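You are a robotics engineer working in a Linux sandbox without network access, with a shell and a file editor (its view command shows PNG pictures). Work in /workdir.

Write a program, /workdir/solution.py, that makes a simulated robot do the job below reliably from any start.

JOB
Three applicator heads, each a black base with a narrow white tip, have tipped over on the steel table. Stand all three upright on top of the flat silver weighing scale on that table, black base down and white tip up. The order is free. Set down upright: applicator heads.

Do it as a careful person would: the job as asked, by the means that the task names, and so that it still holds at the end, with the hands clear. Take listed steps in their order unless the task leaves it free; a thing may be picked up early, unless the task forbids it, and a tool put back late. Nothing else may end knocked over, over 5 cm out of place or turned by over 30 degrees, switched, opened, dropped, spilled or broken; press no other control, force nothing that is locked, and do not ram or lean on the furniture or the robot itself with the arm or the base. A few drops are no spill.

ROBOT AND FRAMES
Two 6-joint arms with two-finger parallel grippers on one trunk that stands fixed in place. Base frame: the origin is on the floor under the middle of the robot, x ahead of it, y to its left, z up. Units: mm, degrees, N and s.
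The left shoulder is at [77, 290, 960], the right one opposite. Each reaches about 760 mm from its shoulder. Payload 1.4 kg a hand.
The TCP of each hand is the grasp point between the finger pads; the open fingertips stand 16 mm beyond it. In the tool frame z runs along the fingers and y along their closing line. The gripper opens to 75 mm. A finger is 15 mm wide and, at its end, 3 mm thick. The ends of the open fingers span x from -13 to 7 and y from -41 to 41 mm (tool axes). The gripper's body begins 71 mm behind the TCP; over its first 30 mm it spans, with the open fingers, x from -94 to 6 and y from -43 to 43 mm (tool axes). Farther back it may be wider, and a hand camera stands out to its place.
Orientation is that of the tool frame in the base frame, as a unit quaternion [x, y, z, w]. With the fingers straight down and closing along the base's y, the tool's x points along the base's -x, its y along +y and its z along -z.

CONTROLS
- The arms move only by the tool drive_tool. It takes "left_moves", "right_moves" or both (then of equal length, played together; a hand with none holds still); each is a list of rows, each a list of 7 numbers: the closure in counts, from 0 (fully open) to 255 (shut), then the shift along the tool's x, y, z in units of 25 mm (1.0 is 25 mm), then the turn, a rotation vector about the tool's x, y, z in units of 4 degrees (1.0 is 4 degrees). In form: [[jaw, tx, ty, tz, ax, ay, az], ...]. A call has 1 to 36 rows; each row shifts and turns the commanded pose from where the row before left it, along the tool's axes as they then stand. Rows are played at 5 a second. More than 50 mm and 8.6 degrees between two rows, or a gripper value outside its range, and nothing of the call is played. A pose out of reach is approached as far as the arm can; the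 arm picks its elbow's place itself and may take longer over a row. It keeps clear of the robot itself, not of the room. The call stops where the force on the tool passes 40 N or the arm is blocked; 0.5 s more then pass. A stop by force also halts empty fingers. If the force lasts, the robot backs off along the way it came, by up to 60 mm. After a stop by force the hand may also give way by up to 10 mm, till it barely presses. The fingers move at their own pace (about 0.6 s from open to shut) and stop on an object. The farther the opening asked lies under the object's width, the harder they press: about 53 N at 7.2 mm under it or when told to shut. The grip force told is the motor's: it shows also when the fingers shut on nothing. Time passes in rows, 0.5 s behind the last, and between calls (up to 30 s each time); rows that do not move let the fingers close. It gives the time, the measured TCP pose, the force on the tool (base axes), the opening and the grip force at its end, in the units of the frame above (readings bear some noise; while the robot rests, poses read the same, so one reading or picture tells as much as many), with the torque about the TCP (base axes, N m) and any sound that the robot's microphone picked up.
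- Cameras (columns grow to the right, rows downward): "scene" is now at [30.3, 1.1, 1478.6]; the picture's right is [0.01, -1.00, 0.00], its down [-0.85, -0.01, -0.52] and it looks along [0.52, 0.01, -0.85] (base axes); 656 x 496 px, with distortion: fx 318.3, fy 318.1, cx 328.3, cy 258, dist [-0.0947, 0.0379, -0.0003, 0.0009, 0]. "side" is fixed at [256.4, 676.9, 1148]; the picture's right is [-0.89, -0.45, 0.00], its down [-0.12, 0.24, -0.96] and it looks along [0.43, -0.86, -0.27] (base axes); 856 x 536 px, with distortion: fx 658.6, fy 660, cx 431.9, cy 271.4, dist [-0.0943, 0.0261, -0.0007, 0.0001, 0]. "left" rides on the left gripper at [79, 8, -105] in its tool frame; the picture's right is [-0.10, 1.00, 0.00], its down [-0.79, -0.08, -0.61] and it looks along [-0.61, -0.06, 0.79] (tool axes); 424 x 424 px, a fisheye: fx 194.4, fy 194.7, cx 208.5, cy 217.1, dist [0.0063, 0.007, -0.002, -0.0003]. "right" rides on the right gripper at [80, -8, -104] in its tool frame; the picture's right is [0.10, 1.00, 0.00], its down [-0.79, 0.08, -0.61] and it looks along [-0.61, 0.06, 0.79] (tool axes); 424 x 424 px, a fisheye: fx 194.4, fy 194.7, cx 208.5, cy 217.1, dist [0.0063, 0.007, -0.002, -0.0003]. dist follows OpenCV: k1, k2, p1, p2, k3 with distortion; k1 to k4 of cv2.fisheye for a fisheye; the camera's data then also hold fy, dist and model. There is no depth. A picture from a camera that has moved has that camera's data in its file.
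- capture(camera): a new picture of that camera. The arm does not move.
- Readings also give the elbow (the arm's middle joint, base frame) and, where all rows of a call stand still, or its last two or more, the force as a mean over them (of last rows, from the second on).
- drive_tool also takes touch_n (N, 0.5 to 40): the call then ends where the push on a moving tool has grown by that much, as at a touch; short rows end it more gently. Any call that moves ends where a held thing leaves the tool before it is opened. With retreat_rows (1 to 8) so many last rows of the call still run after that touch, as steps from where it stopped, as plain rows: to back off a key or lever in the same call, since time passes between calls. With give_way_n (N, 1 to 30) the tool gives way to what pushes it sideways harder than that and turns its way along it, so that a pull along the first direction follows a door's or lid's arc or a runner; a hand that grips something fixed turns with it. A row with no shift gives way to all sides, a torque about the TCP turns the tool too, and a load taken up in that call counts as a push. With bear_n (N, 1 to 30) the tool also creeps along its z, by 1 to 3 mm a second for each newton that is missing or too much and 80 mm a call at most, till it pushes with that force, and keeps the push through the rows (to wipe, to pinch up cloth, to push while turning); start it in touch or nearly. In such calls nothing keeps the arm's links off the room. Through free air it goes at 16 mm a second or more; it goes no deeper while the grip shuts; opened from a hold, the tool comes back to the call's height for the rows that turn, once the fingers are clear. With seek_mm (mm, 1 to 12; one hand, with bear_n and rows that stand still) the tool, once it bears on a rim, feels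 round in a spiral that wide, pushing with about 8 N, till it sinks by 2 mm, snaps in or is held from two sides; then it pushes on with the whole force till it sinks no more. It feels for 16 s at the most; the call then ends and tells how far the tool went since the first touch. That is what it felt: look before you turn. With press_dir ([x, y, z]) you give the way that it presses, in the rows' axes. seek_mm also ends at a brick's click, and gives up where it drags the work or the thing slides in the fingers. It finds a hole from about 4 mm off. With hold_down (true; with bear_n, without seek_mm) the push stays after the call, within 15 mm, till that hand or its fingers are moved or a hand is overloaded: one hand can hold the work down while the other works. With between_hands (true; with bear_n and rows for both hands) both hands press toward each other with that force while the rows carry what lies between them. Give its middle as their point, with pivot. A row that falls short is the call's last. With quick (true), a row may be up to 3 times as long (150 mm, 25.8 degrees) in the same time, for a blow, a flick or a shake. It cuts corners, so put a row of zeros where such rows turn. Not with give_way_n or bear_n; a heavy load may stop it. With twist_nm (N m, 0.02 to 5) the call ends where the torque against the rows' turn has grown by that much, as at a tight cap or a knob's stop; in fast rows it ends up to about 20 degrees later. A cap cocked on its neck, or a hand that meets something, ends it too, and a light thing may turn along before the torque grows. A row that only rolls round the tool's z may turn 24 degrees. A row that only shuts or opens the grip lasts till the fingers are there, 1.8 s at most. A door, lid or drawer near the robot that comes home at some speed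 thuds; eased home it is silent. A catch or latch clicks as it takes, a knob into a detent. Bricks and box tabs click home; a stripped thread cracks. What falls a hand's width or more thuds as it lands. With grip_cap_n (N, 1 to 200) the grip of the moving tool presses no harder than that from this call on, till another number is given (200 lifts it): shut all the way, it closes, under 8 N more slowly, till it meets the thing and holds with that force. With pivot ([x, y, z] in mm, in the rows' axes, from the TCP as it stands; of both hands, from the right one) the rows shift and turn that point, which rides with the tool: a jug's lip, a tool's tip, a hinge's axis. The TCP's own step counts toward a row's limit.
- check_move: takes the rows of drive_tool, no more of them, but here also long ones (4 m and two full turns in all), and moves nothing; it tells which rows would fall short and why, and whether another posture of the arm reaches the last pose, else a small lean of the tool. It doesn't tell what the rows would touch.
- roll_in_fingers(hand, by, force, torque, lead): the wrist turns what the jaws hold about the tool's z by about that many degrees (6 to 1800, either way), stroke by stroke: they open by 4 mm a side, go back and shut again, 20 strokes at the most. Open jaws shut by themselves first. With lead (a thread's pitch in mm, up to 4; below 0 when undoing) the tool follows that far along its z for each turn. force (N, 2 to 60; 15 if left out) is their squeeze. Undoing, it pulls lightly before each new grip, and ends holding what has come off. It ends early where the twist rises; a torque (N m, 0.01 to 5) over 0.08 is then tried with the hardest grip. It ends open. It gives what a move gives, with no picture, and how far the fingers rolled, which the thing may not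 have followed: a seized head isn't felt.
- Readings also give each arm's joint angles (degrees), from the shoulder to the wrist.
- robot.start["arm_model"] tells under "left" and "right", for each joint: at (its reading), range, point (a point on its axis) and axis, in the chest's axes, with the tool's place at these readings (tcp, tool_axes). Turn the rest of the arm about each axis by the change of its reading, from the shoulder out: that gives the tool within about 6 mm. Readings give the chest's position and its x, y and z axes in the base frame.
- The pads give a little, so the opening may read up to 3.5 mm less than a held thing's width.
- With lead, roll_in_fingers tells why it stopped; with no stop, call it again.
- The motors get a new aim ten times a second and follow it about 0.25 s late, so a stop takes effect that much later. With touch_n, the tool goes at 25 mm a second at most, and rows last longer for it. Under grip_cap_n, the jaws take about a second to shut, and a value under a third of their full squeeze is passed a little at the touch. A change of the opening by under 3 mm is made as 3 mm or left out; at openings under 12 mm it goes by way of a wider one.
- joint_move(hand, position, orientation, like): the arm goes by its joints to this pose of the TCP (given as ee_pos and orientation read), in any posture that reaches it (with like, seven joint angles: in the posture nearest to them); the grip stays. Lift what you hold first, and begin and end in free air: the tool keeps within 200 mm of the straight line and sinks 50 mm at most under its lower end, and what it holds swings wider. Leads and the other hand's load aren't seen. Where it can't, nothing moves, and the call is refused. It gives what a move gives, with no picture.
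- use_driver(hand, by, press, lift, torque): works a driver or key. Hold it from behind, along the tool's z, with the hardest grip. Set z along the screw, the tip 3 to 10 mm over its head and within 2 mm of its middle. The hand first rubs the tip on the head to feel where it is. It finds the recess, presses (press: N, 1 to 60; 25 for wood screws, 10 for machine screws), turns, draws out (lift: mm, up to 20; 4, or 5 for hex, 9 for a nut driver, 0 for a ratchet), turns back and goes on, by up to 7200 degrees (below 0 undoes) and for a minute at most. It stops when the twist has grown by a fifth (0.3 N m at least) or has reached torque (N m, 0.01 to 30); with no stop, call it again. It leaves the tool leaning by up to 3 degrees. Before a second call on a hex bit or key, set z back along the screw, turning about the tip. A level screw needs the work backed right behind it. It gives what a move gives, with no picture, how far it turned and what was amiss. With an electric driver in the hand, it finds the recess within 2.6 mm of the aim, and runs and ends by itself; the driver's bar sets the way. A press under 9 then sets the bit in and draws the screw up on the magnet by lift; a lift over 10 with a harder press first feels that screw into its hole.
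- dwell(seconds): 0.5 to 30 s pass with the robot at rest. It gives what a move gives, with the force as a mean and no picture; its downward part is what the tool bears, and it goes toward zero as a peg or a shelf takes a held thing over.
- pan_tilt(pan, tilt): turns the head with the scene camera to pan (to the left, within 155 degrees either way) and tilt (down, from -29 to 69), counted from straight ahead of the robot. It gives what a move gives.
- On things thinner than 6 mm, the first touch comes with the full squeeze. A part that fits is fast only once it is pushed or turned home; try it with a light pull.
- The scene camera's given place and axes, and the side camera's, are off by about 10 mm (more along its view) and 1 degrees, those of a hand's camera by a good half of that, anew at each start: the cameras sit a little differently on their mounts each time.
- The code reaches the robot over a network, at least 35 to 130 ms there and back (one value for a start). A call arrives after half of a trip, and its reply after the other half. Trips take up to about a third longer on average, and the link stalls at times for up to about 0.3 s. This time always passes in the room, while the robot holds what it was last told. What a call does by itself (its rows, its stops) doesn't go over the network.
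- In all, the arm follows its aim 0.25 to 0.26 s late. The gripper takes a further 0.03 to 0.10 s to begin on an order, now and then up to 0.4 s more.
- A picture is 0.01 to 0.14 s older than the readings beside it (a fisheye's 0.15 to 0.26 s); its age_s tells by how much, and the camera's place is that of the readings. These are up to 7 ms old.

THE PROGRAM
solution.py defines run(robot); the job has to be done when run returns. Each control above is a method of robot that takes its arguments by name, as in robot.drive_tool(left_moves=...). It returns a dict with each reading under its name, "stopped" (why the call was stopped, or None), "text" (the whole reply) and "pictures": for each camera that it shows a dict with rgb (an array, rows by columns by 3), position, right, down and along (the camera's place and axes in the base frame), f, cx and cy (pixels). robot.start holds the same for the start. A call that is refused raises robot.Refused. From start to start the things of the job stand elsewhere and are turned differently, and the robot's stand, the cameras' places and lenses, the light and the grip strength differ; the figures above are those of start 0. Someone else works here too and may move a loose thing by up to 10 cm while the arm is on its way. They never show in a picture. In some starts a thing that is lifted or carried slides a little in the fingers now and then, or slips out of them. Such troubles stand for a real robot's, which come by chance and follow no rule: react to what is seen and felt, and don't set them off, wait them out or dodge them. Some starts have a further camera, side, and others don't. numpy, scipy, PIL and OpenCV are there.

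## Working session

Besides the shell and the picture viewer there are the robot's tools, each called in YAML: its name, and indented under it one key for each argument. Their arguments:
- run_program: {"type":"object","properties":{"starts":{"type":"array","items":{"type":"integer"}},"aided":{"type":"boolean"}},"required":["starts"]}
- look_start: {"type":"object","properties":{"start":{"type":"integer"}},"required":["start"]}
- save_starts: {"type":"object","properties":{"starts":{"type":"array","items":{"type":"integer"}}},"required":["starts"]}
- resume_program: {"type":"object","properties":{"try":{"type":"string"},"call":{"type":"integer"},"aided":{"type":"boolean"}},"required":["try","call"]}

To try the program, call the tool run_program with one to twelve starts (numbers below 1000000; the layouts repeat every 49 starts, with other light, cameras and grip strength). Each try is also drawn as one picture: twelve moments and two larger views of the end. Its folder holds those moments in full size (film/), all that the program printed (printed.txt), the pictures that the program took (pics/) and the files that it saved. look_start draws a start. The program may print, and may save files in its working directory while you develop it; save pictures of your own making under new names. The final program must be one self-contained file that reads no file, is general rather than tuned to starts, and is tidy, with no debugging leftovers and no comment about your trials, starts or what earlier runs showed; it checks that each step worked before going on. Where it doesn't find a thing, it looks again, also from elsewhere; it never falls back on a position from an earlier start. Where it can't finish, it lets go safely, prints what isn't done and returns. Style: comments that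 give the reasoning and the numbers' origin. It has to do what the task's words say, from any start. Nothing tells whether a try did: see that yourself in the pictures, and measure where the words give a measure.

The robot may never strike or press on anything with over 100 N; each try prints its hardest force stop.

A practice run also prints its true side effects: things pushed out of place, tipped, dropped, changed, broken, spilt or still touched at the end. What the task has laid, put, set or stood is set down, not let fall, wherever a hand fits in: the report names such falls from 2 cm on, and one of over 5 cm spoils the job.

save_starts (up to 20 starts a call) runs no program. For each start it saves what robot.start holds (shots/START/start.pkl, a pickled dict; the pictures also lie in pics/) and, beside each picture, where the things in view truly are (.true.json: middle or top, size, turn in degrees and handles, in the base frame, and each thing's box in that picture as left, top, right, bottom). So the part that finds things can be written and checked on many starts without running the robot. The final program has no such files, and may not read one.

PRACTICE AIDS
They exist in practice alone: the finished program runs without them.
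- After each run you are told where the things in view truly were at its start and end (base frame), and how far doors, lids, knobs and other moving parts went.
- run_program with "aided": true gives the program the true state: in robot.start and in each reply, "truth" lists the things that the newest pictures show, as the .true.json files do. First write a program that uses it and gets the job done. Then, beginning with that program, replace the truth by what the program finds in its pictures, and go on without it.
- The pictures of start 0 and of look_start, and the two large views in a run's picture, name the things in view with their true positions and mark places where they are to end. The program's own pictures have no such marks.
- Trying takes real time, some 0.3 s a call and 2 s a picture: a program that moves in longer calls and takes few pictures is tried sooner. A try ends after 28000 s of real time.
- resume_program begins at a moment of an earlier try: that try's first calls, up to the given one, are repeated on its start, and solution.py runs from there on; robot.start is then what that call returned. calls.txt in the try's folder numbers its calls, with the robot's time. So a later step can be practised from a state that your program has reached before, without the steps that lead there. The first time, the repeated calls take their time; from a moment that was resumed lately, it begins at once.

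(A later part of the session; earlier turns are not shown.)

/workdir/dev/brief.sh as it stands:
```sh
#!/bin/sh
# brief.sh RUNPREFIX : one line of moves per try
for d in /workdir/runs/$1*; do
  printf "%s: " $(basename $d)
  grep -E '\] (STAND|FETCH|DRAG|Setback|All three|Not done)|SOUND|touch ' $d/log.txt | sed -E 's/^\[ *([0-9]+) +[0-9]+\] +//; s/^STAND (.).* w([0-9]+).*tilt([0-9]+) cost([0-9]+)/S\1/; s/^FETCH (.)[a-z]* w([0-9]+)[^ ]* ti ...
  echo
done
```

run_program:
  starts: [1150,1153,1157]
  aided: true

```text
start 1150: the program ran to its end; ended at 334 s after 195 calls; force stops 0; side effects: none; picture: runs/015_start1150/film.png
truly, at the start (base frame, mm): applicator head middle [600.0, -182.0, 807.0], turned 0.0 degrees; parts scale middle [644.0, -12.0, 809.0], turned 96.0 degrees; applicator head middle [630.0, 138.0, 807.0], turned 0.0 degrees; applicator head middle [700.0, -182.0, 807.0], turned 0.0 degrees; parts scale tare button middle [724.0, 51.0, 819.0], slid to -0.0 (shut 0.0, open 2.0)
truly, at the end (base frame, mm): applicator head middle [664.0, -37.0, 840.0], turned 99.0 degrees; parts scale middle [644.0, -12.0, 809.0], turned 96.0 degrees; applicator head middle [566.0, 23.0, 840.0], turned 74.0 degrees; applicator head middle [595.0, -51.0, 840.0], turned 115.0 degrees
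truly, parts that move: parts scale tare button slides from 0 (shut) to 2 (open) mm: -0 at the start, -0 to -0 on the way, -0 at the end; spray bottle trigger turns from 0 (shut) to 20 (open) degrees: -0 at the start, -0 to -0 on the way, -0 at the end; inspection lamp switch slides from 0 (shut) to 2 (open) mm: -0 at the start, -0 to -0 on the way, -0 at the end
195 All three heads stand upright on the scale.

start 1153: the program ran to its end; ended at 596 s after 332 calls; force stops 0; side effects: none; picture: runs/015_start1153/film.png
truly, at the start (base frame, mm): applicator head middle [600.0, -132.0, 807.0], turned 0.0 degrees; parts scale middle [580.0, 30.0, 809.0], turned -78.0 degrees; applicator head middle [630.0, 188.0, 807.0], turned 0.0 degrees; applicator head middle [700.0, -132.0, 807.0], turned 0.0 degrees; parts scale tare button middle [508.0, -42.0, 819.0], slid to -0.0 (shut 0.0, open 2.0)
truly, at the end (base frame, mm): applicator head middle [587.0, 52.0, 840.0], turned 105.0 degrees; parts scale middle [580.0, 30.0, 809.0], turned -78.0 degrees; applicator head middle [538.0, 61.0, 840.0], turned 76.0 degrees; applicator head middle [559.0, -7.0, 840.0], turned 119.0 degrees; empty tray middle [706.0, -480.0, 807.0], turned -90.0 degrees
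truly, parts that move: parts scale tare button slides from 0 (shut) to 2 (open) mm: -0 at the start, -0 to -0 on the way, -0 at the end; spray bottle trigger turns from 0 (shut) to 20 (open) degrees: -0 at the start, -0 to -0 on the way, -0 at the end; inspection lamp switch slides from 0 (shut) to 2 (open) mm: -0 at the start, -0 to -0 on the way, -0 at the end
15 Setback: the hand camera does not find the head.
150 Setback: the scale is not under the head.
332 All three heads stand upright on the scale.

start 1157: the program ran to its end; ended at 504 s after 270 calls; force stops 0; side effects: none; picture: runs/015_start1157/film.png
truly, at the start (base frame, mm): applicator head middle [600.0, -82.0, 807.0], turned 0.0 degrees; parts scale middle [582.0, 115.0, 809.0], turned 91.0 degrees; applicator head middle [630.0, 238.0, 807.0], turned 0.0 degrees; applicator head middle [700.0, -82.0, 807.0], turned 0.0 degrees; parts scale tare button middle [667.0, 171.0, 819.0], slid to -0.0 (shut 0.0, open 2.0)
truly, at the end (base frame, mm): applicator head middle [573.0, 108.0, 840.0], turned 111.0 degrees; parts scale middle [582.0, 115.0, 809.0], turned 91.0 degrees; applicator head middle [519.0, 143.0, 840.0], turned 74.0 degrees; applicator head middle [517.0, 75.0, 840.0], turned 129.0 degrees; empty tray middle [708.0, -437.0, 807.0], turned -90.0 degrees
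truly, parts that move: parts scale tare button slides from 0 (shut) to 2 (open) mm: -0 at the start, -0 to -0 on the way, -0 at the end; spray bottle trigger turns from 0 (shut) to 20 (open) degrees: -0 at the start, -0 to -0 on the way, -0 at the end; inspection lamp switch slides from 0 (shut) to 2 (open) mm: -0 at the start, -0 to -0 on the way, -0 at the end
138 Setback: the head was not seen to stay upright.
144 Setback: the head has been moved.
270 All three heads stand upright on the scale.
```

```bash
cd /workdir; ls; ls dev; cat src/build.sh; wc -l src/*; dev/brief.sh 015
```

```text
dev
pics
runs
shots
solution.py
src
start0
brief.sh
crop.py
e1.py
e2.py
e3.py
finger.pkl
fitfinger.py
fithead.py
kin.py
lean.py
log.sh
mont.py
mot.py
mot2.py
moved.py
rel.py
show.py
src_v1
src_v2
t10.py
t11.py
t12.py
t2.py
t3.py
t4.py
t5.py
t6.py
t7.py
t8.py
t9.py
t_plan.py
t_scene.py
vis0.py
z_dist.py
z_exp.py
#!/bin/sh
cd /workdir/src
if [ "$1" = final ]; then cat a_geometry.py b_vision.py c_plan.py d_arm.py e_job.py > ../solution.py
else cat a_geometry.py b_vision.py c_plan.py d_arm.py e_job.py z_debug.py > ../solution.py; fi
python3 -m py_compile ../solution.py && rm -rf ../__pycache__
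  236 src/a_geometry.py
  353 src/b_vision.py
    5 src/build.sh
  264 src/c_plan.py
  136 src/d_arm.py
  344 src/e_job.py
   68 src/z_debug.py
 1406 total
015_start1150: Fr43t31 (1) Sr (6) Dr48 Sr (-12) Sr (4) Fl43t34 (-1) Sl (14) OK 
015_start1153: <the hand camera does not find the head.> Fr43t31 (1) Sr (0) Dr48 Fr43t26 (2) Sr touch False [  2.5   0.2 -22.1] <the scale is not under the head.> (0) Sr (-0) Fl43t34 (0) Sl (11) Fl30t40 (-6) Fl43t16 (1) Sl (11) OK 
015_start1157: Fr43t34 (2) Sr (6) Dr54 Fr30t40 (-0) Sr (-0) <the head was not seen to stay upright.> <the head has been moved.> Fr30t30 (9) Sr (7) Dl42 Fl30t25 (-3) Sl (9) OK 
```

```bash
cd /workdir; cat src/a_geometry.py src/b_vision.py
```

```text
"""Stand three tipped-over applicator heads upright on the weighing scale.

A head is stood up in one grip: the fingers take its black base across the
width while the hand leans over the white tip, and set it down with the hand
leaning the other way. The arm can take that grip only near the table's front,
so a head that lies badly is first fetched there, and one that lies too far off
to be pinched is first drawn nearer under a fingertip.

Each round surveys the table with the scene camera, measures one head with a
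hand camera and makes one of these three moves. Slips, falls and things moved
by someone else therefore show in the next survey and are simply dealt with.

Units are mm and degrees, in the base frame unless said otherwise.
"""
import copy
from dataclasses import dataclass, replace

import cv2
import numpy as np
from scipy.ndimage import map_coordinates, uniform_filter
from scipy.spatial.transform import Rotation

HEADS = 3
TABLE = 800.0                           # height of the table's top
SCALE_TOP = TABLE + 18.0
SCALE_HALF = np.array([110.0, 85.0])    # half the platter's length and width
BUTTON = np.array([85.0, 55.0])         # tare button, from the platter's middle
BACK_ROW = 335.0                        # from the front edge; the tall things stand behind this
UP = np.array([0.0, 0.0, 1.0])
SIDE = {"left": 1, "right": -1}


class Setback(Exception):
    """A move did not work out; the next round looks afresh."""


# ------------------------------------------------------------------ geometry

def rot(vector):
    return Rotation.from_rotvec(np.radians(vector)).as_matrix()


def rotvec(R):
    return np.degrees(Rotation.from_matrix(R).as_rotvec())


def about(axis, angle):
    """Turns about x, y or z (axis 0, 1, 2), for an array of angles of any shape."""
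    a = np.radians(angle)
    i, j = (axis + 1) % 3, (axis + 2) % 3
    R = np.zeros(np.shape(a) + (3, 3))
    R[..., axis, axis] = 1
    R[..., i, i] = R[..., j, j] = np.cos(a)
    R[..., j, i], R[..., i, j] = np.sin(a), -np.sin(a)
    return R


def level(azimuth):
    """Level unit vector towards an azimuth."""
    return about(2, azimuth)[..., 0]


def dot(a, b):
    return (a * b).sum(-1)


def norm(v):
    return np.linalg.norm(v, axis=-1)


def wrap(angle):
    return (angle + 180) % 360 - 180


def grid(*axes):
    """All combinations of the given values, one flat array per argument."""
    return [g.ravel() for g in np.meshgrid(*axes, indexing="ij")]


def tool(azimuth, tilt, roll=0.0):
    """Hand orientation: fingers down, then tipped towards the azimuth by tilt.

    Without roll the closing line is level. A positive tilt lowers the camera's
    side of the hand, a negative one the side of the fingers' fins.
    """
    return about(2, azimuth) @ about(1, 180 - np.asarray(tilt, float)) @ about(2, roll)


# ---------------------------------------------------------------- kinematics
# Lengths and joint ranges are those of robot.start["arm_model"]: a turret, three
# parallel joints (shoulder, elbow, wrist pitch), wrist yaw and roll.

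TURRET = {hand: np.array([60.0, 300.0 * s, 960.0]) for hand, s in SIDE.items()}
SHOULDER_OUT, UPPER_ARM, FOREARM, WRIST, HAND, TCP_ASIDE = 20.0, 264.0, 252.3, 74.0, 166.1, 44.6
ELBOW_STRAIGHT = 13.76
JOINT_MIN = np.array([-148.0, -88, 2, -88, 2, -118])
JOINT_MAX = np.array([173.0, 118, 175, 88, 178, 118])
MAX_SPAN = 511.0    # shoulder to wrist; in the last 5 mm the elbow moves erratically


def inverse(hand, p, R):
    """Joint angles for poses of the TCP, and the span that they ask of the arm."""
    s, x, z = SIDE[hand], R[..., 0], R[..., 2]
    wrist = p - HAND * z - TCP_ASIDE * x - TURRET[hand]
    turret = np.degrees(np.arctan2(wrist[..., 1], wrist[..., 0]))
    out, across = level(turret), level(turret + 90)
    link = z - dot(z, across)[..., None] * across
    link = link / norm(link)[..., None]
    r, h = dot(wrist - WRIST * link, out) - SHOULDER_OUT, (wrist - WRIST * link)[..., 2]
    span = np.hypot(r, h)
    bend = np.arccos((np.minimum(span, MAX_SPAN) ** 2 - UPPER_ARM ** 2 - FOREARM ** 2)
                     / (2 * UPPER_ARM * FOREARM))
    shoulder = np.degrees(np.arctan2(r, h) - np.arctan2(FOREARM * np.sin(bend),
                                                        UPPER_ARM + FOREARM * np.cos(bend)))
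    elbow = np.degrees(bend) + ELBOW_STRAIGHT
    pitch = np.degrees(np.arctan2(dot(link, out), link[..., 2])) % 360 - shoulder - elbow
    yaw = 90 + s * np.degrees(np.arcsin(np.clip(dot(z, across), -1, 1)))
    x0 = np.cross(across, link)
    roll = np.degrees(np.arctan2(dot(np.cross(x0, x), z), dot(x0, x)))
    return np.stack([-s * turret, shoulder, elbow, pitch, yaw, -s * roll], -1), span


def forward(hand, q):
    """Poses of the TCP for joint angles."""
    s = SIDE[hand]
    turret = about(2, -s * q[..., 0])
    upper = turret @ about(1, q[..., 1])
    fore = upper @ about(1, q[..., 2] - ELBOW_STRAIGHT)
    link = fore @ about(1, q[..., 3] + ELBOW_STRAIGHT)
    R = link @ about(0, s * (90 - q[..., 4])) @ about(2, -s * q[..., 5])
    p = (TURRET[hand] + SHOULDER_OUT * turret[..., 0] + UPPER_ARM * upper[..., 2]
         + FOREARM * fore[..., 2] + WRIST * link[..., 2] + HAND * R[..., 2] + TCP_ASIDE * R[..., 0])
    return p, R


def bearing(hand, xy):
    """Azimuth in which an arm reaches out to a place."""
    d = np.asarray(xy)[..., :2] - TURRET[hand][:2]
    return np.degrees(np.arctan2(d[..., 1], d[..., 0]))


# -------------------------------------------------------------------- shapes

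# A finger's outline in tool axes, measured in hand-camera pictures. Its straight
# edge runs along x = 7, on the camera's side; its fin widens to the other side.
FINGER_Z = np.array([-56.0, -48, -40, -30, -20, -10, 0, 8, 14, 16])
FINGER_THICK = np.array([23.2, 22.3, 18.95, 14.85, 10.65, 6.8, 5.1, 3.7, 2.7, 0.9])
FIN_Z = np.array([16.0, 13, 5, -5, -15, -25, -33])
FIN_X = np.array([-4.6, -7.5, -14.8, -21.9, -28.3, -34.9, -40.1])
TIP_STRAIGHT = np.array([7.0, 0.0, 16.0])   # the two corners of a pad's end, 15 mm apart
TIP_FIN = np.array([-8.0, 0.0, 16.0])


def finger_outline(side, opening):
    """Outer edge from root to tip, the pad's end, then back along the fin."""
    line = np.array([(7, y, z) for y, z in zip(FINGER_THICK, FINGER_Z)] + [(6.5, 0, 16)]
                    + [(x, 0, z) for x, z in zip(FIN_X, FIN_Z)], float)
    line[:, 1] = side * (line[:, 1] + opening / 2)
    return line


def hand_points(opening):
    """Points on the fingers, body, camera and wrist, for clearance checks."""
    fin_x = np.interp(-FINGER_Z, np.r_[-FIN_Z, 56], np.r_[FIN_X, -94])
    thick = np.maximum(FINGER_THICK, 3)
    parts = [np.c_[7 + f * (fin_x - 7), side * (opening / 2 + g * thick), FINGER_Z]
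             for side in (1, -1) for f in (0, 0.5, 1) for g in (0, 1)]
    parts.append(np.c_[tuple(grid(np.linspace(-94, 6, 5), np.linspace(-43, 43, 5), [-71, -101]))])
    parts.append([(x, y, z) for y in (-18, 0, 18) for x, z in
                  ((87, -99), (101, -117), (75, -108), (55, -125), (30, -125))])
    angle, z = grid(np.arange(0, 360, 45), np.arange(-125, -230, -25))
    parts.append(38 * level(angle) + np.outer(z, UP) - [TCP_ASIDE, 0, 0])
    return np.vstack(parts)


def ovals(*sections):
    t = np.linspace(0, 2 * np.pi, 32, endpoint=False)
    c, s = (np.sign(v) * np.abs(v) ** 0.95 for v in (np.cos(t), np.sin(t)))
    return np.vstack([np.c_[w * c, d * s, np.full(len(t), a)] for a, w, d in sections])


# A head as three convex parts, fitted to close-up pictures. Each section is
# (distance from the base's face, half width, half thickness).
RING = ovals((0, 15.3, 8.85), (8, 14.85, 9.1))
NECK = ovals((8, 13.7, 8.4), (16.2, 12.9, 7.1))
WHITE_TIP = ovals((16.2, 9.3, 5.25), (21, 10.4, 5.3), (26, 10.25, 5.5), (31, 9.7, 5),
                  (36, 8.6, 4.1), (40, 6.8, 3), (42.5, 4.7, 1.9), (43.7, 2.5, 1.1))
HEAD_POINTS = np.vstack([RING, NECK, WHITE_TIP])
HEAD_LENGTH, HEAD_WIDTH = 43.7, 30.6
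LYING_TILT = 99.0       # it rests on ring and tip, so its axis dips by 9 degrees


@dataclass(eq=False)
class Head:
    """A head at rest. Lying, its tip points to the heading; standing, a flat side does."""
    spot: np.ndarray    # the point of the table or scale below its middle
    heading: float
    standing: bool = False
    lean: tuple = (0.0, 0.0)    # pitch and roll, as seen by a hand whose own tilt is a little off

    def place(self, points):
        """Points of the head's own frame in the base frame."""
        if not self.standing:
            points = (points - [0, 0, 22]) @ about(0, LYING_TILT).T + 6.8 * UP
        return points @ (about(2, self.heading + 90) @ rot([*self.lean, 0])).T + self.spot

    def shifted(self, shift):
        return replace(self, spot=self.spot + shift)

    def is_like(self, other):
        return norm(self.spot - other.spot) < 15 and (self.standing or abs(wrap(self.heading - other.heading)) < 25)


@dataclass
class Scale:
    middle: np.ndarray  # of the platter's top
    heading: float      # of its length, towards the display

    def local(self, points):
        return ((points - self.middle) @ about(2, self.heading))[..., :2]

    def place(self, xy):
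        xy = np.asarray(xy, float)
        return self.middle + xy @ about(2, self.heading)[:, :2].T

    def inset(self, points):
        """How far inside the platter's edge points lie; negative outside."""
        return (SCALE_HALF - np.abs(self.local(points))).min(-1)

    def carries(self, spot):
        return self.inset(spot) > 18    # a head's whole base, not just its middle

    def corners(self):
        return self.place(SCALE_HALF * [(1, 1), (1, -1), (-1, -1), (-1, 1)])


# -------------------------------------------------------------------- vision

class View:
    """A picture with its camera's lens and pose."""

    def __init__(self, picture):
        self.p = np.array(picture["position"], float)
        u, _, v = np.linalg.svd(np.c_[picture["right"], picture["down"], picture["along"]])
        self.R = u @ v
        self.f = np.array([picture["f"], picture["fy"]])
        self.c = np.array([picture["cx"], picture["cy"]])
        self.k = picture["dist"]
        self.fisheye = picture["model"] == "fisheye"
        self.rgb = np.ascontiguousarray(picture["rgb"])
        self.grey = cv2.GaussianBlur(self.rgb.astype(np.float32).mean(2), (0, 0), 0.7)
        self.hidden = np.zeros(self.grey.shape, np.uint8)

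    def moved(self, R, shift):
        """The same picture with the camera turned by R about the origin, then shifted."""
        view = copy.copy(self)
        view.p, view.R = R @ self.p + shift, R @ self.R
        return view

    def project(self, points):
        X, k = (points - self.p) @ self.R, self.k
        if self.fisheye:
            r = norm(X[..., :2]) + 1e-9
            t = np.arctan2(r, X[..., 2])
            gain = t * np.polyval([k[3], k[2], k[1], k[0], 1], t * t) / r
            return X[..., :2] * gain[..., None] * self.f + self.c
        x, y = X[..., 0] / X[..., 2], X[..., 1] / X[..., 2]
        r2 = x * x + y * y
        gain = np.polyval([k[4], k[1], k[0], 1], r2)
        return np.stack([x * gain + 2 * k[2] * x * y + k[3] * (r2 + 2 * x * x),
                         y * gain + 2 * k[3] * x * y + k[2] * (r2 + 2 * y * y)], -1) * self.f + self.c

    def sample(self, uv):
        return map_coordinates(self.grey, [uv[..., 1], uv[..., 0]], order=1, mode="nearest")

    def visible(self, uv):
        return map_coordinates(self.hidden, [uv[..., 1], uv[..., 0]], order=0, cval=1) == 0

    def hide(self, points, rim):
        """Mask the convex hull of points, and a rim of so many pixels."""
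        hull = cv2.convexHull(np.round(self.project(points)).astype(np.int32))
        cv2.fillConvexPoly(self.hidden, hull, 1)
        cv2.polylines(self.hidden, [hull], True, 1, 2 * rim + 1)

    def hide_hand(self, opening):
        """Mask the fingers and the gripper's body; the view must be in tool axes."""
        root = np.array([(x, opening / 2 + y, -58) for x in (7, -94) for y in (0, 23)])
        for side in (1, -1):
            self.hide(np.vstack([finger_outline(side, opening), root * [1, side, 1]]), 2)
        self.hide(np.c_[tuple(grid([6, -94], [-43, 0, 43], [-58, -150]))], 2)

    def contrast(self, uv, step):
        """Relative rise in brightness across points, from -step to +step."""
        after, before = self.sample(uv + step), self.sample(uv - step)
        return (after - before) / (after + before + 30)     # 30 keeps noise down in the dark

    def edges(self, uv, normal, polarity, reach):
        """Offset and contrast of the nearest strong edge along each normal.

        Polarity is 1 for brighter outside, -1 for darker and 0 for either.
        """
        s = np.arange(-reach, reach + 0.01, 0.25)
        at = uv[:, None] + s[:, None] * normal[:, None]
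        after, before = self.sample(at + normal[:, None]), self.sample(at - normal[:, None])
        rise = np.where(polarity[:, None] == 0, np.abs(after - before), (after - before) * polarity[:, None])
        best = np.argmax(rise * np.exp(-0.5 * (s / reach) ** 2), 1)
        near = np.abs(s - s[best][:, None]) <= 1.3
        peak = (rise * near).max(1)
        weight = (np.maximum(rise - 0.6 * peak[:, None], 0) + 1e-9) * near
        strength = peak / ((after + before)[np.arange(len(uv)), best] + 30)
        return (weight * s).sum(1) / weight.sum(1), strength * self.visible(uv)


def fit_edges(view, x, sigma, outline, pixels, reaches):
    """Gauss-Newton fit of parameters x, with a prior of zero +- sigma, to a picture's edges.

    outline(x) gives model points, normals and polarities; pixels(x, points) projects them.
    """
    for reach in reaches:
        points, normal, polarity = outline(x)
        uv = pixels(x, points)
        offset, strength = view.edges(uv, normal, polarity, reach)
        # Faint and far-off edges count less; a clear one is good to about 0.6 px.
        weight = np.clip(strength / 0.12, 0, 1) / np.hypot(1, 3 * offset / reach) / 0.6
        J = np.stack([dot(pixels(x + 0.01 * e, points) - uv, normal) / 0.01 * weight
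                      for e in np.eye(len(x))], 1)
        x = x + np.linalg.solve(J.T @ J + np.diag(sigma ** -2.0), J.T @ (offset * weight) - x / sigma ** 2)
    return x


def calibrate_mount(view, opening):
    """A hand camera's true pose in tool axes, from the outline of its own fingers.

    The given pose is off by some 5 mm an axis, more than a grip on a head allows.
    """
    points, tangents = [], []
    for side in (1, -1):
        line = finger_outline(side, opening)
        for a, b in zip(line, line[1:]):
            for f in np.linspace(0.15, 0.85, int(min(4, norm(b - a) / 1.5))):
                points.append(a + f * (b - a))
                tangents.append(side * (b - a) / norm(b - a))
    points, tangents = np.array(points), np.array(tangents)
    along = view.project(points + 0.1 * tangents) - view.project(points)
    normal = np.c_[-along[:, 1], along[:, 0]] / norm(along)[:, None]

    def mounted(x):
        return view.moved(rot(x[3:]), view.p - rot(x[3:]) @ view.p + x[:3])

    shifts = np.c_[tuple(grid(*[np.arange(-18, 18.1, 1.5)] * 3))]
    score = np.clip(view.contrast(view.project(points - shifts[:, None]), 2 * normal), -0.15, 0.15)
    x = fit_edges(view, np.r_[shifts[score.mean(1).argmax()], 0, 0, 0], np.array([6, 6, 6, 0.5, 0.5, 0.5]),
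                  lambda x: (points, normal, np.ones(len(points))),
                  lambda x, P: mounted(x).project(P), (4, 3, 2.5, 2, 2))
    return mounted(x)


def head_outline(view, head, spacing):
    """Points of a head's visible outline (own frame), with image normals and polarities."""
    hulls = []
    for part in (RING, NECK, WHITE_TIP):
        uv = view.project(head.place(part))
        order = cv2.convexHull(uv.astype(np.float32), returnPoints=False)[:, 0]
        side = np.roll(uv[order], -1, 0) - uv[order]
        length = norm(side) + 1e-9
        hulls.append((part[order], uv[order], side, length, np.c_[side[:, 1], -side[:, 0]] / length[:, None]))
    shoulder, beyond = head.place(np.array([[0, 0, 16.2], [0, 0, 17.2]]))
    tip_in_front = dot(view.p - shoulder, beyond - shoulder) > 0
    outline = []
    for k, (points, uv, side, length, normal) in enumerate(hulls):
        ends = np.cumsum(length)
        s = np.arange(spacing / 2, ends[-1], spacing)
        i = np.searchsorted(ends, s)
        f = (1 - (ends[i] - s) / length[i])[:, None]
        outside = uv[i] + f * side[i] + 0.5 * spacing * normal[i]
        in_ring, in_neck, in_tip = (dot(outside[:, None] - h[1], h[4]).max(1) < 0 for h in hulls)
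        if k < 2:
            # Black is darker than all else, also than the tip where that comes out behind it.
            keep, polarity = ~(in_ring | in_neck | in_tip & tip_in_front), np.ones(len(s))
        else:
            # In the hand's shadow the tip can be darker than the table, but never than the base.
            on_black = in_ring | in_neck
            keep, polarity = ~on_black | tip_in_front, -1.0 * (on_black | (not view.fisheye))
        at = points[i] + f * (np.roll(points, -1, 0) - points)[i]
        outline.append((at[keep], normal[i][keep], polarity[keep]))
    return [np.concatenate(column) for column in zip(*outline)]


def edge_values(view, uv, normal, polarity, step):
    """How well points lie on edges of the right kind: 1 at best, 0 on a blank."""
    rise = view.contrast(uv, step * normal)
    # Even a sharp edge between white tip and steel has under half the base's contrast.
    return np.clip(np.where(polarity == 0, np.abs(rise), rise * polarity) / np.where(polarity > 0, 0.3, 0.12), -1, 1)


def likeness(view, uv, normal, polarity, step):
    """Mean edge value of a head's outline, with 60 % of the weight on the black base."""
    seen, black = view.visible(uv), polarity > 0
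    value = edge_values(view, uv, normal, polarity, step) * seen
    # A part that is more than 40 % hidden can't earn its full share.
    return sum(share * value[..., part].sum(-1) / np.maximum(seen[..., part].sum(-1), 0.6 * part.sum() + 1e-9)
               for share, part in ((0.6, black), (0.4, ~black)))


def match_head(view, guess, radius, turn, pitch=2.0):
    """Best fit of the head model within radius and +- turn of a guess: (likeness, head).

    A hand camera is near enough to tell the height too, and a pitch of about that many degrees.
    """
    near = view.fisheye
    px_per_mm = view.f[0] / norm(guess.spot - view.p)
    step = max(1.3, 2.8 * px_per_mm)
    span = np.arange(-radius, radius + 0.1, 3.0)
    shifts = np.c_[tuple(grid(span, span, [-7.0, 0.0, 7.0] if near else [0.0]))]
    shifts = shifts[norm(shifts[:, :2]) <= radius + 1]

    def posed(x):
        return Head(guess.spot + x[:3], guess.heading + x[3], guess.standing, tuple(x[4:]))

    def outline(x):
        return head_outline(view, posed(x), max(0.7, 1.3 * px_per_mm))

    def pixels(x, points):
        return view.project(posed(x).place(points))

    starts = []
    for turned in np.arange(-turn, turn + 0.1, 15.0):
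        head = posed(np.r_[0, 0, 0, turned, 0, 0])
        points, normal, polarity = head_outline(view, head, max(1.0, 3 * px_per_mm))
        score = likeness(view, view.project(head.place(points) + shifts[:, None]), normal, polarity, step)
        starts.append((score.max(), np.r_[shifts[score.argmax()], turned, 0, 0]))
    sigma = np.array([50, 50, 12, 200, pitch, 1] if near else [50, 50, 0.01, 200, 0.01, 0.01])
    fits = []
    for _, x in sorted(starts, key=lambda start: -start[0])[:3]:
        x = fit_edges(view, x, sigma, outline, pixels, (5, 4, 3, 3, 2, 2, 2) if near else (2, 1.5, 1.5, 1.5))
        points, normal, polarity = outline(x)
        fits.append((likeness(view, pixels(x, points), normal, polarity, 1.3), posed(x)))
    return max(fits, key=lambda fit: fit[0])


def identify_head(view, spot, radius):
    """A lying or a standing head near a spot, whichever accounts for more of the picture's edges.

    Likeness alone won't do: a lying head seen end-on fits the base of a standing one.
    """
    def support(fit):
        points, normal, polarity = head_outline(view, fit[1], 1.0)
        uv = view.project(fit[1].place(points))
        chance = np.where(polarity > 0, 0.35, 0.15)     # what a fit finds on things that are no head
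        return ((edge_values(view, uv, normal, polarity, 1.3) - chance) * view.visible(uv)).sum()

    return max(match_head(view, Head(spot, 0.0), radius, 180),
               match_head(view, Head(spot, 0.0, standing=True), radius, 90), key=support)


# The table as seen from above: rows run along x and columns along y.
CELL = 2.0
MAP_X, MAP_Y = np.arange(340, 960, CELL), np.arange(-520, 560, CELL)
MAP_POINTS = np.stack(np.meshgrid(MAP_X, MAP_Y, [0.0], indexing="ij"), -1)[:, :, 0]


def cells(points):
    """Map cells of points, as (column, row)."""
    return np.round((points[..., 1::-1] - [MAP_Y[0], MAP_X[0]]) / CELL).astype(np.int32)


def disc(radius):
    return cv2.getStructuringElement(cv2.MORPH_ELLIPSE, (2 * int(radius / CELL) + 1,) * 2)


def top_view(view, height):
    """Log brightness of a level plane, so that differences don't depend on the light."""
    return np.log(view.sample(view.project(MAP_POINTS + height * UP)) + 10)


def greenness(view, height):
    uv = view.project(MAP_POINTS + height * UP).astype(np.float32)
    red, green, blue = cv2.split(np.log(cv2.remap(view.rgb, uv, None, cv2.INTER_LINEAR) + np.float32(10)))
    return cv2.blur(green - (red + blue) / 2, (3, 3))


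def find_scale(view, centre=(660.0, 30.0), reach=260, heading=None):
    """Best place of the platter within reach of a centre, in a scene picture: (score, scale).

    The platter hardly differs from the steel, so four cues are summed: a rim that is
    brighter than the shade round it, a blank middle, the green display and the dark button.
    """
    top = top_view(view, SCALE_TOP)
    green = greenness(view, SCALE_TOP)
    green = np.clip((green - cv2.blur(green, (41, 41))) / 0.04, -1, 1)
    steel = np.percentile(top[(MAP_X > 560) & (MAP_X < 820)][:, np.abs(MAP_Y) < 300], 70)
    blank = np.float32(np.abs(top - steel) < 0.4)
    spot = cv2.blur(cv2.morphologyEx(top, cv2.MORPH_BLACKHAT, disc(14)), (7, 7))
    layers = np.dstack([top, blank, green, np.clip(spot / 0.3, 0, 1)])
    length, width = np.round(SCALE_HALF / CELL).astype(int)
    centre, size = np.r_[centre[:2], SCALE_TOP], 2 * (length + 10 + int(reach / CELL))
    beyond = np.hypot(*(np.indices((size, size)) - size / 2)) * CELL > reach

    def at(image, along, across):
        return np.roll(image, (-round(along), -round(across)), (0, 1))

    def search(heading):
        axes = about(2, heading)[:2, :2]
        corner = (centre[:2] - [MAP_X[0], MAP_Y[0]]) / CELL - axes @ [size / 2, size / 2]
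        top, blank, green, spot = cv2.split(cv2.warpAffine(
            layers, np.c_[axes[::-1, ::-1], corner[::-1]], (size, size),
            flags=cv2.INTER_LINEAR | cv2.WARP_INVERSE_MAP, borderMode=cv2.BORDER_REPLICATE))
        rim = 0
        for turn, half, side in ((np.asarray, length, width), (np.transpose, width, length)):
            smooth, clear = cv2.blur(turn(top), (11, 1)), turn(blank)
            step = np.tanh((at(smooth, -2, 0) - at(smooth, 2, 0)) / 0.06)
            for s in (1, -1):       # each side without its round corners
                line = cv2.blur(s * step * at(clear, -3 * s, 0), (2 * side - 17, 1))
                rim = rim + turn(at(line, s * half, 0)) / 4
        score = (0.55 * rim + 0.15 * cv2.blur(blank, (2 * width - 5, 2 * length - 5))
                 + 0.15 * at(cv2.blur(green, (23, 9)), BUTTON[0] / CELL, 0) + 0.15 * at(spot, *BUTTON / CELL))
        score[beyond] = -1
        cell = np.array(np.unravel_index(score.argmax(), score.shape)) - size / 2
        return score.max(), Scale(centre + np.r_[axes @ cell * CELL, 0], heading)

    def best(headings):
        return max(map(search, headings), key=lambda found: found[0])

    if heading is None:
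        heading = best(np.arange(0, 360, 4.0))[1].heading
    return best(heading + np.arange(-3, 3.1))


def find_front_edge(view):
    """x of the table's front edge, where the green of the floor, mirrored in its apron, ends."""
    green = np.median(greenness(view, TABLE)[:, np.abs(MAP_Y) < 400], axis=1)
    green = (green - np.median(green[(MAP_X > 640) & (MAP_X < 800)])) * (MAP_X < 640)
    return MAP_X[np.flatnonzero(green > 0.4 * green.max())[-1]] + 3 * CELL    # the edge is rounded


def find_heads(view, scale, edge):
    """Fit the model at each small dark patch on the table that isn't masked; the best fits come first."""
    dark = cv2.morphologyEx(top_view(view, TABLE + 10), cv2.MORPH_BLACKHAT, disc(22))
    dark *= view.visible(view.project(MAP_POINTS + (TABLE + 10) * UP))
    dark = cv2.GaussianBlur(dark, (0, 0), 2) * ((MAP_X > edge - 30) & (MAP_X < edge + BACK_ROW))[:, None]
    peaks = np.argwhere((dark == cv2.dilate(dark, disc(12))) & (dark > 0.4))
    fits = []
    for i, j in sorted(peaks, key=lambda ij: -dark[tuple(ij)])[:20]:
        ray = MAP_POINTS[i, j] + (TABLE + 10) * UP - view.p
        on_scale, on_table = (view.p + ray * (floor + 10 - view.p[2]) / ray[2] - 10 * UP
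                              for floor in (SCALE_TOP, TABLE))
        spot = on_scale if scale.inset(on_scale) > 0 else on_table
        score, head = identify_head(view, spot, 21)
        if abs(head.spot[2] - spot[2]) < 14:
            fits.append((score, head))
    heads = []
    for score, head in sorted(fits, key=lambda fit: -fit[0]):
        # From afar heads score over 0.8, the button and dark corners under 0.65; close by, all score more.
        if score > (0.85 if view.fisheye else 0.7) and all(norm(head.spot - other.spot) > 25 for other in heads):
            heads.append(head)
    return heads


def footprint(points):
    """Map mask of the convex hull of points."""
    mask = np.zeros(MAP_POINTS.shape[:2], np.uint8)
    return cv2.fillConvexPoly(mask, cv2.convexHull(cells(points)), 1)


def find_clutter(view, scale, edge, heads):
    """Map mask of whatever else lies on the table: bare steel has no edges."""
    top = cv2.GaussianBlur(top_view(view, TABLE + 7), (0, 0), 1.2)
    busy = (np.hypot(*np.gradient(top)) > 0.03) & (np.abs(MAP_Y) < 450)
    busy[(MAP_X < edge + 16) | (MAP_X > edge + BACK_ROW)] = False
    for points in [scale.corners()] + [head.place(HEAD_POINTS) for head in heads]:
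        smear = view.p + (points - view.p) * (TABLE + 7 - view.p[2]) / (points[:, 2:] - view.p[2])
        busy &= cv2.dilate(footprint(np.vstack([points, smear])), disc(22)) == 0
    clutter = np.zeros(busy.shape, np.uint8)
    for patch in cv2.findContours(busy.astype(np.uint8), cv2.RETR_EXTERNAL, cv2.CHAIN_APPROX_SIMPLE)[0]:
        if cv2.contourArea(patch) > 40:
            cv2.fillConvexPoly(clutter, cv2.convexHull(patch), 1)
    return clutter > 0


@dataclass
class Survey:
    """The table as the scene camera sees it, which is 10 to 35 mm off as a whole."""
    scale: Scale
    edge: float
    clutter: np.ndarray
    heads: list
    done: list      # those of the heads that a hand camera has seen standing on the platter
```

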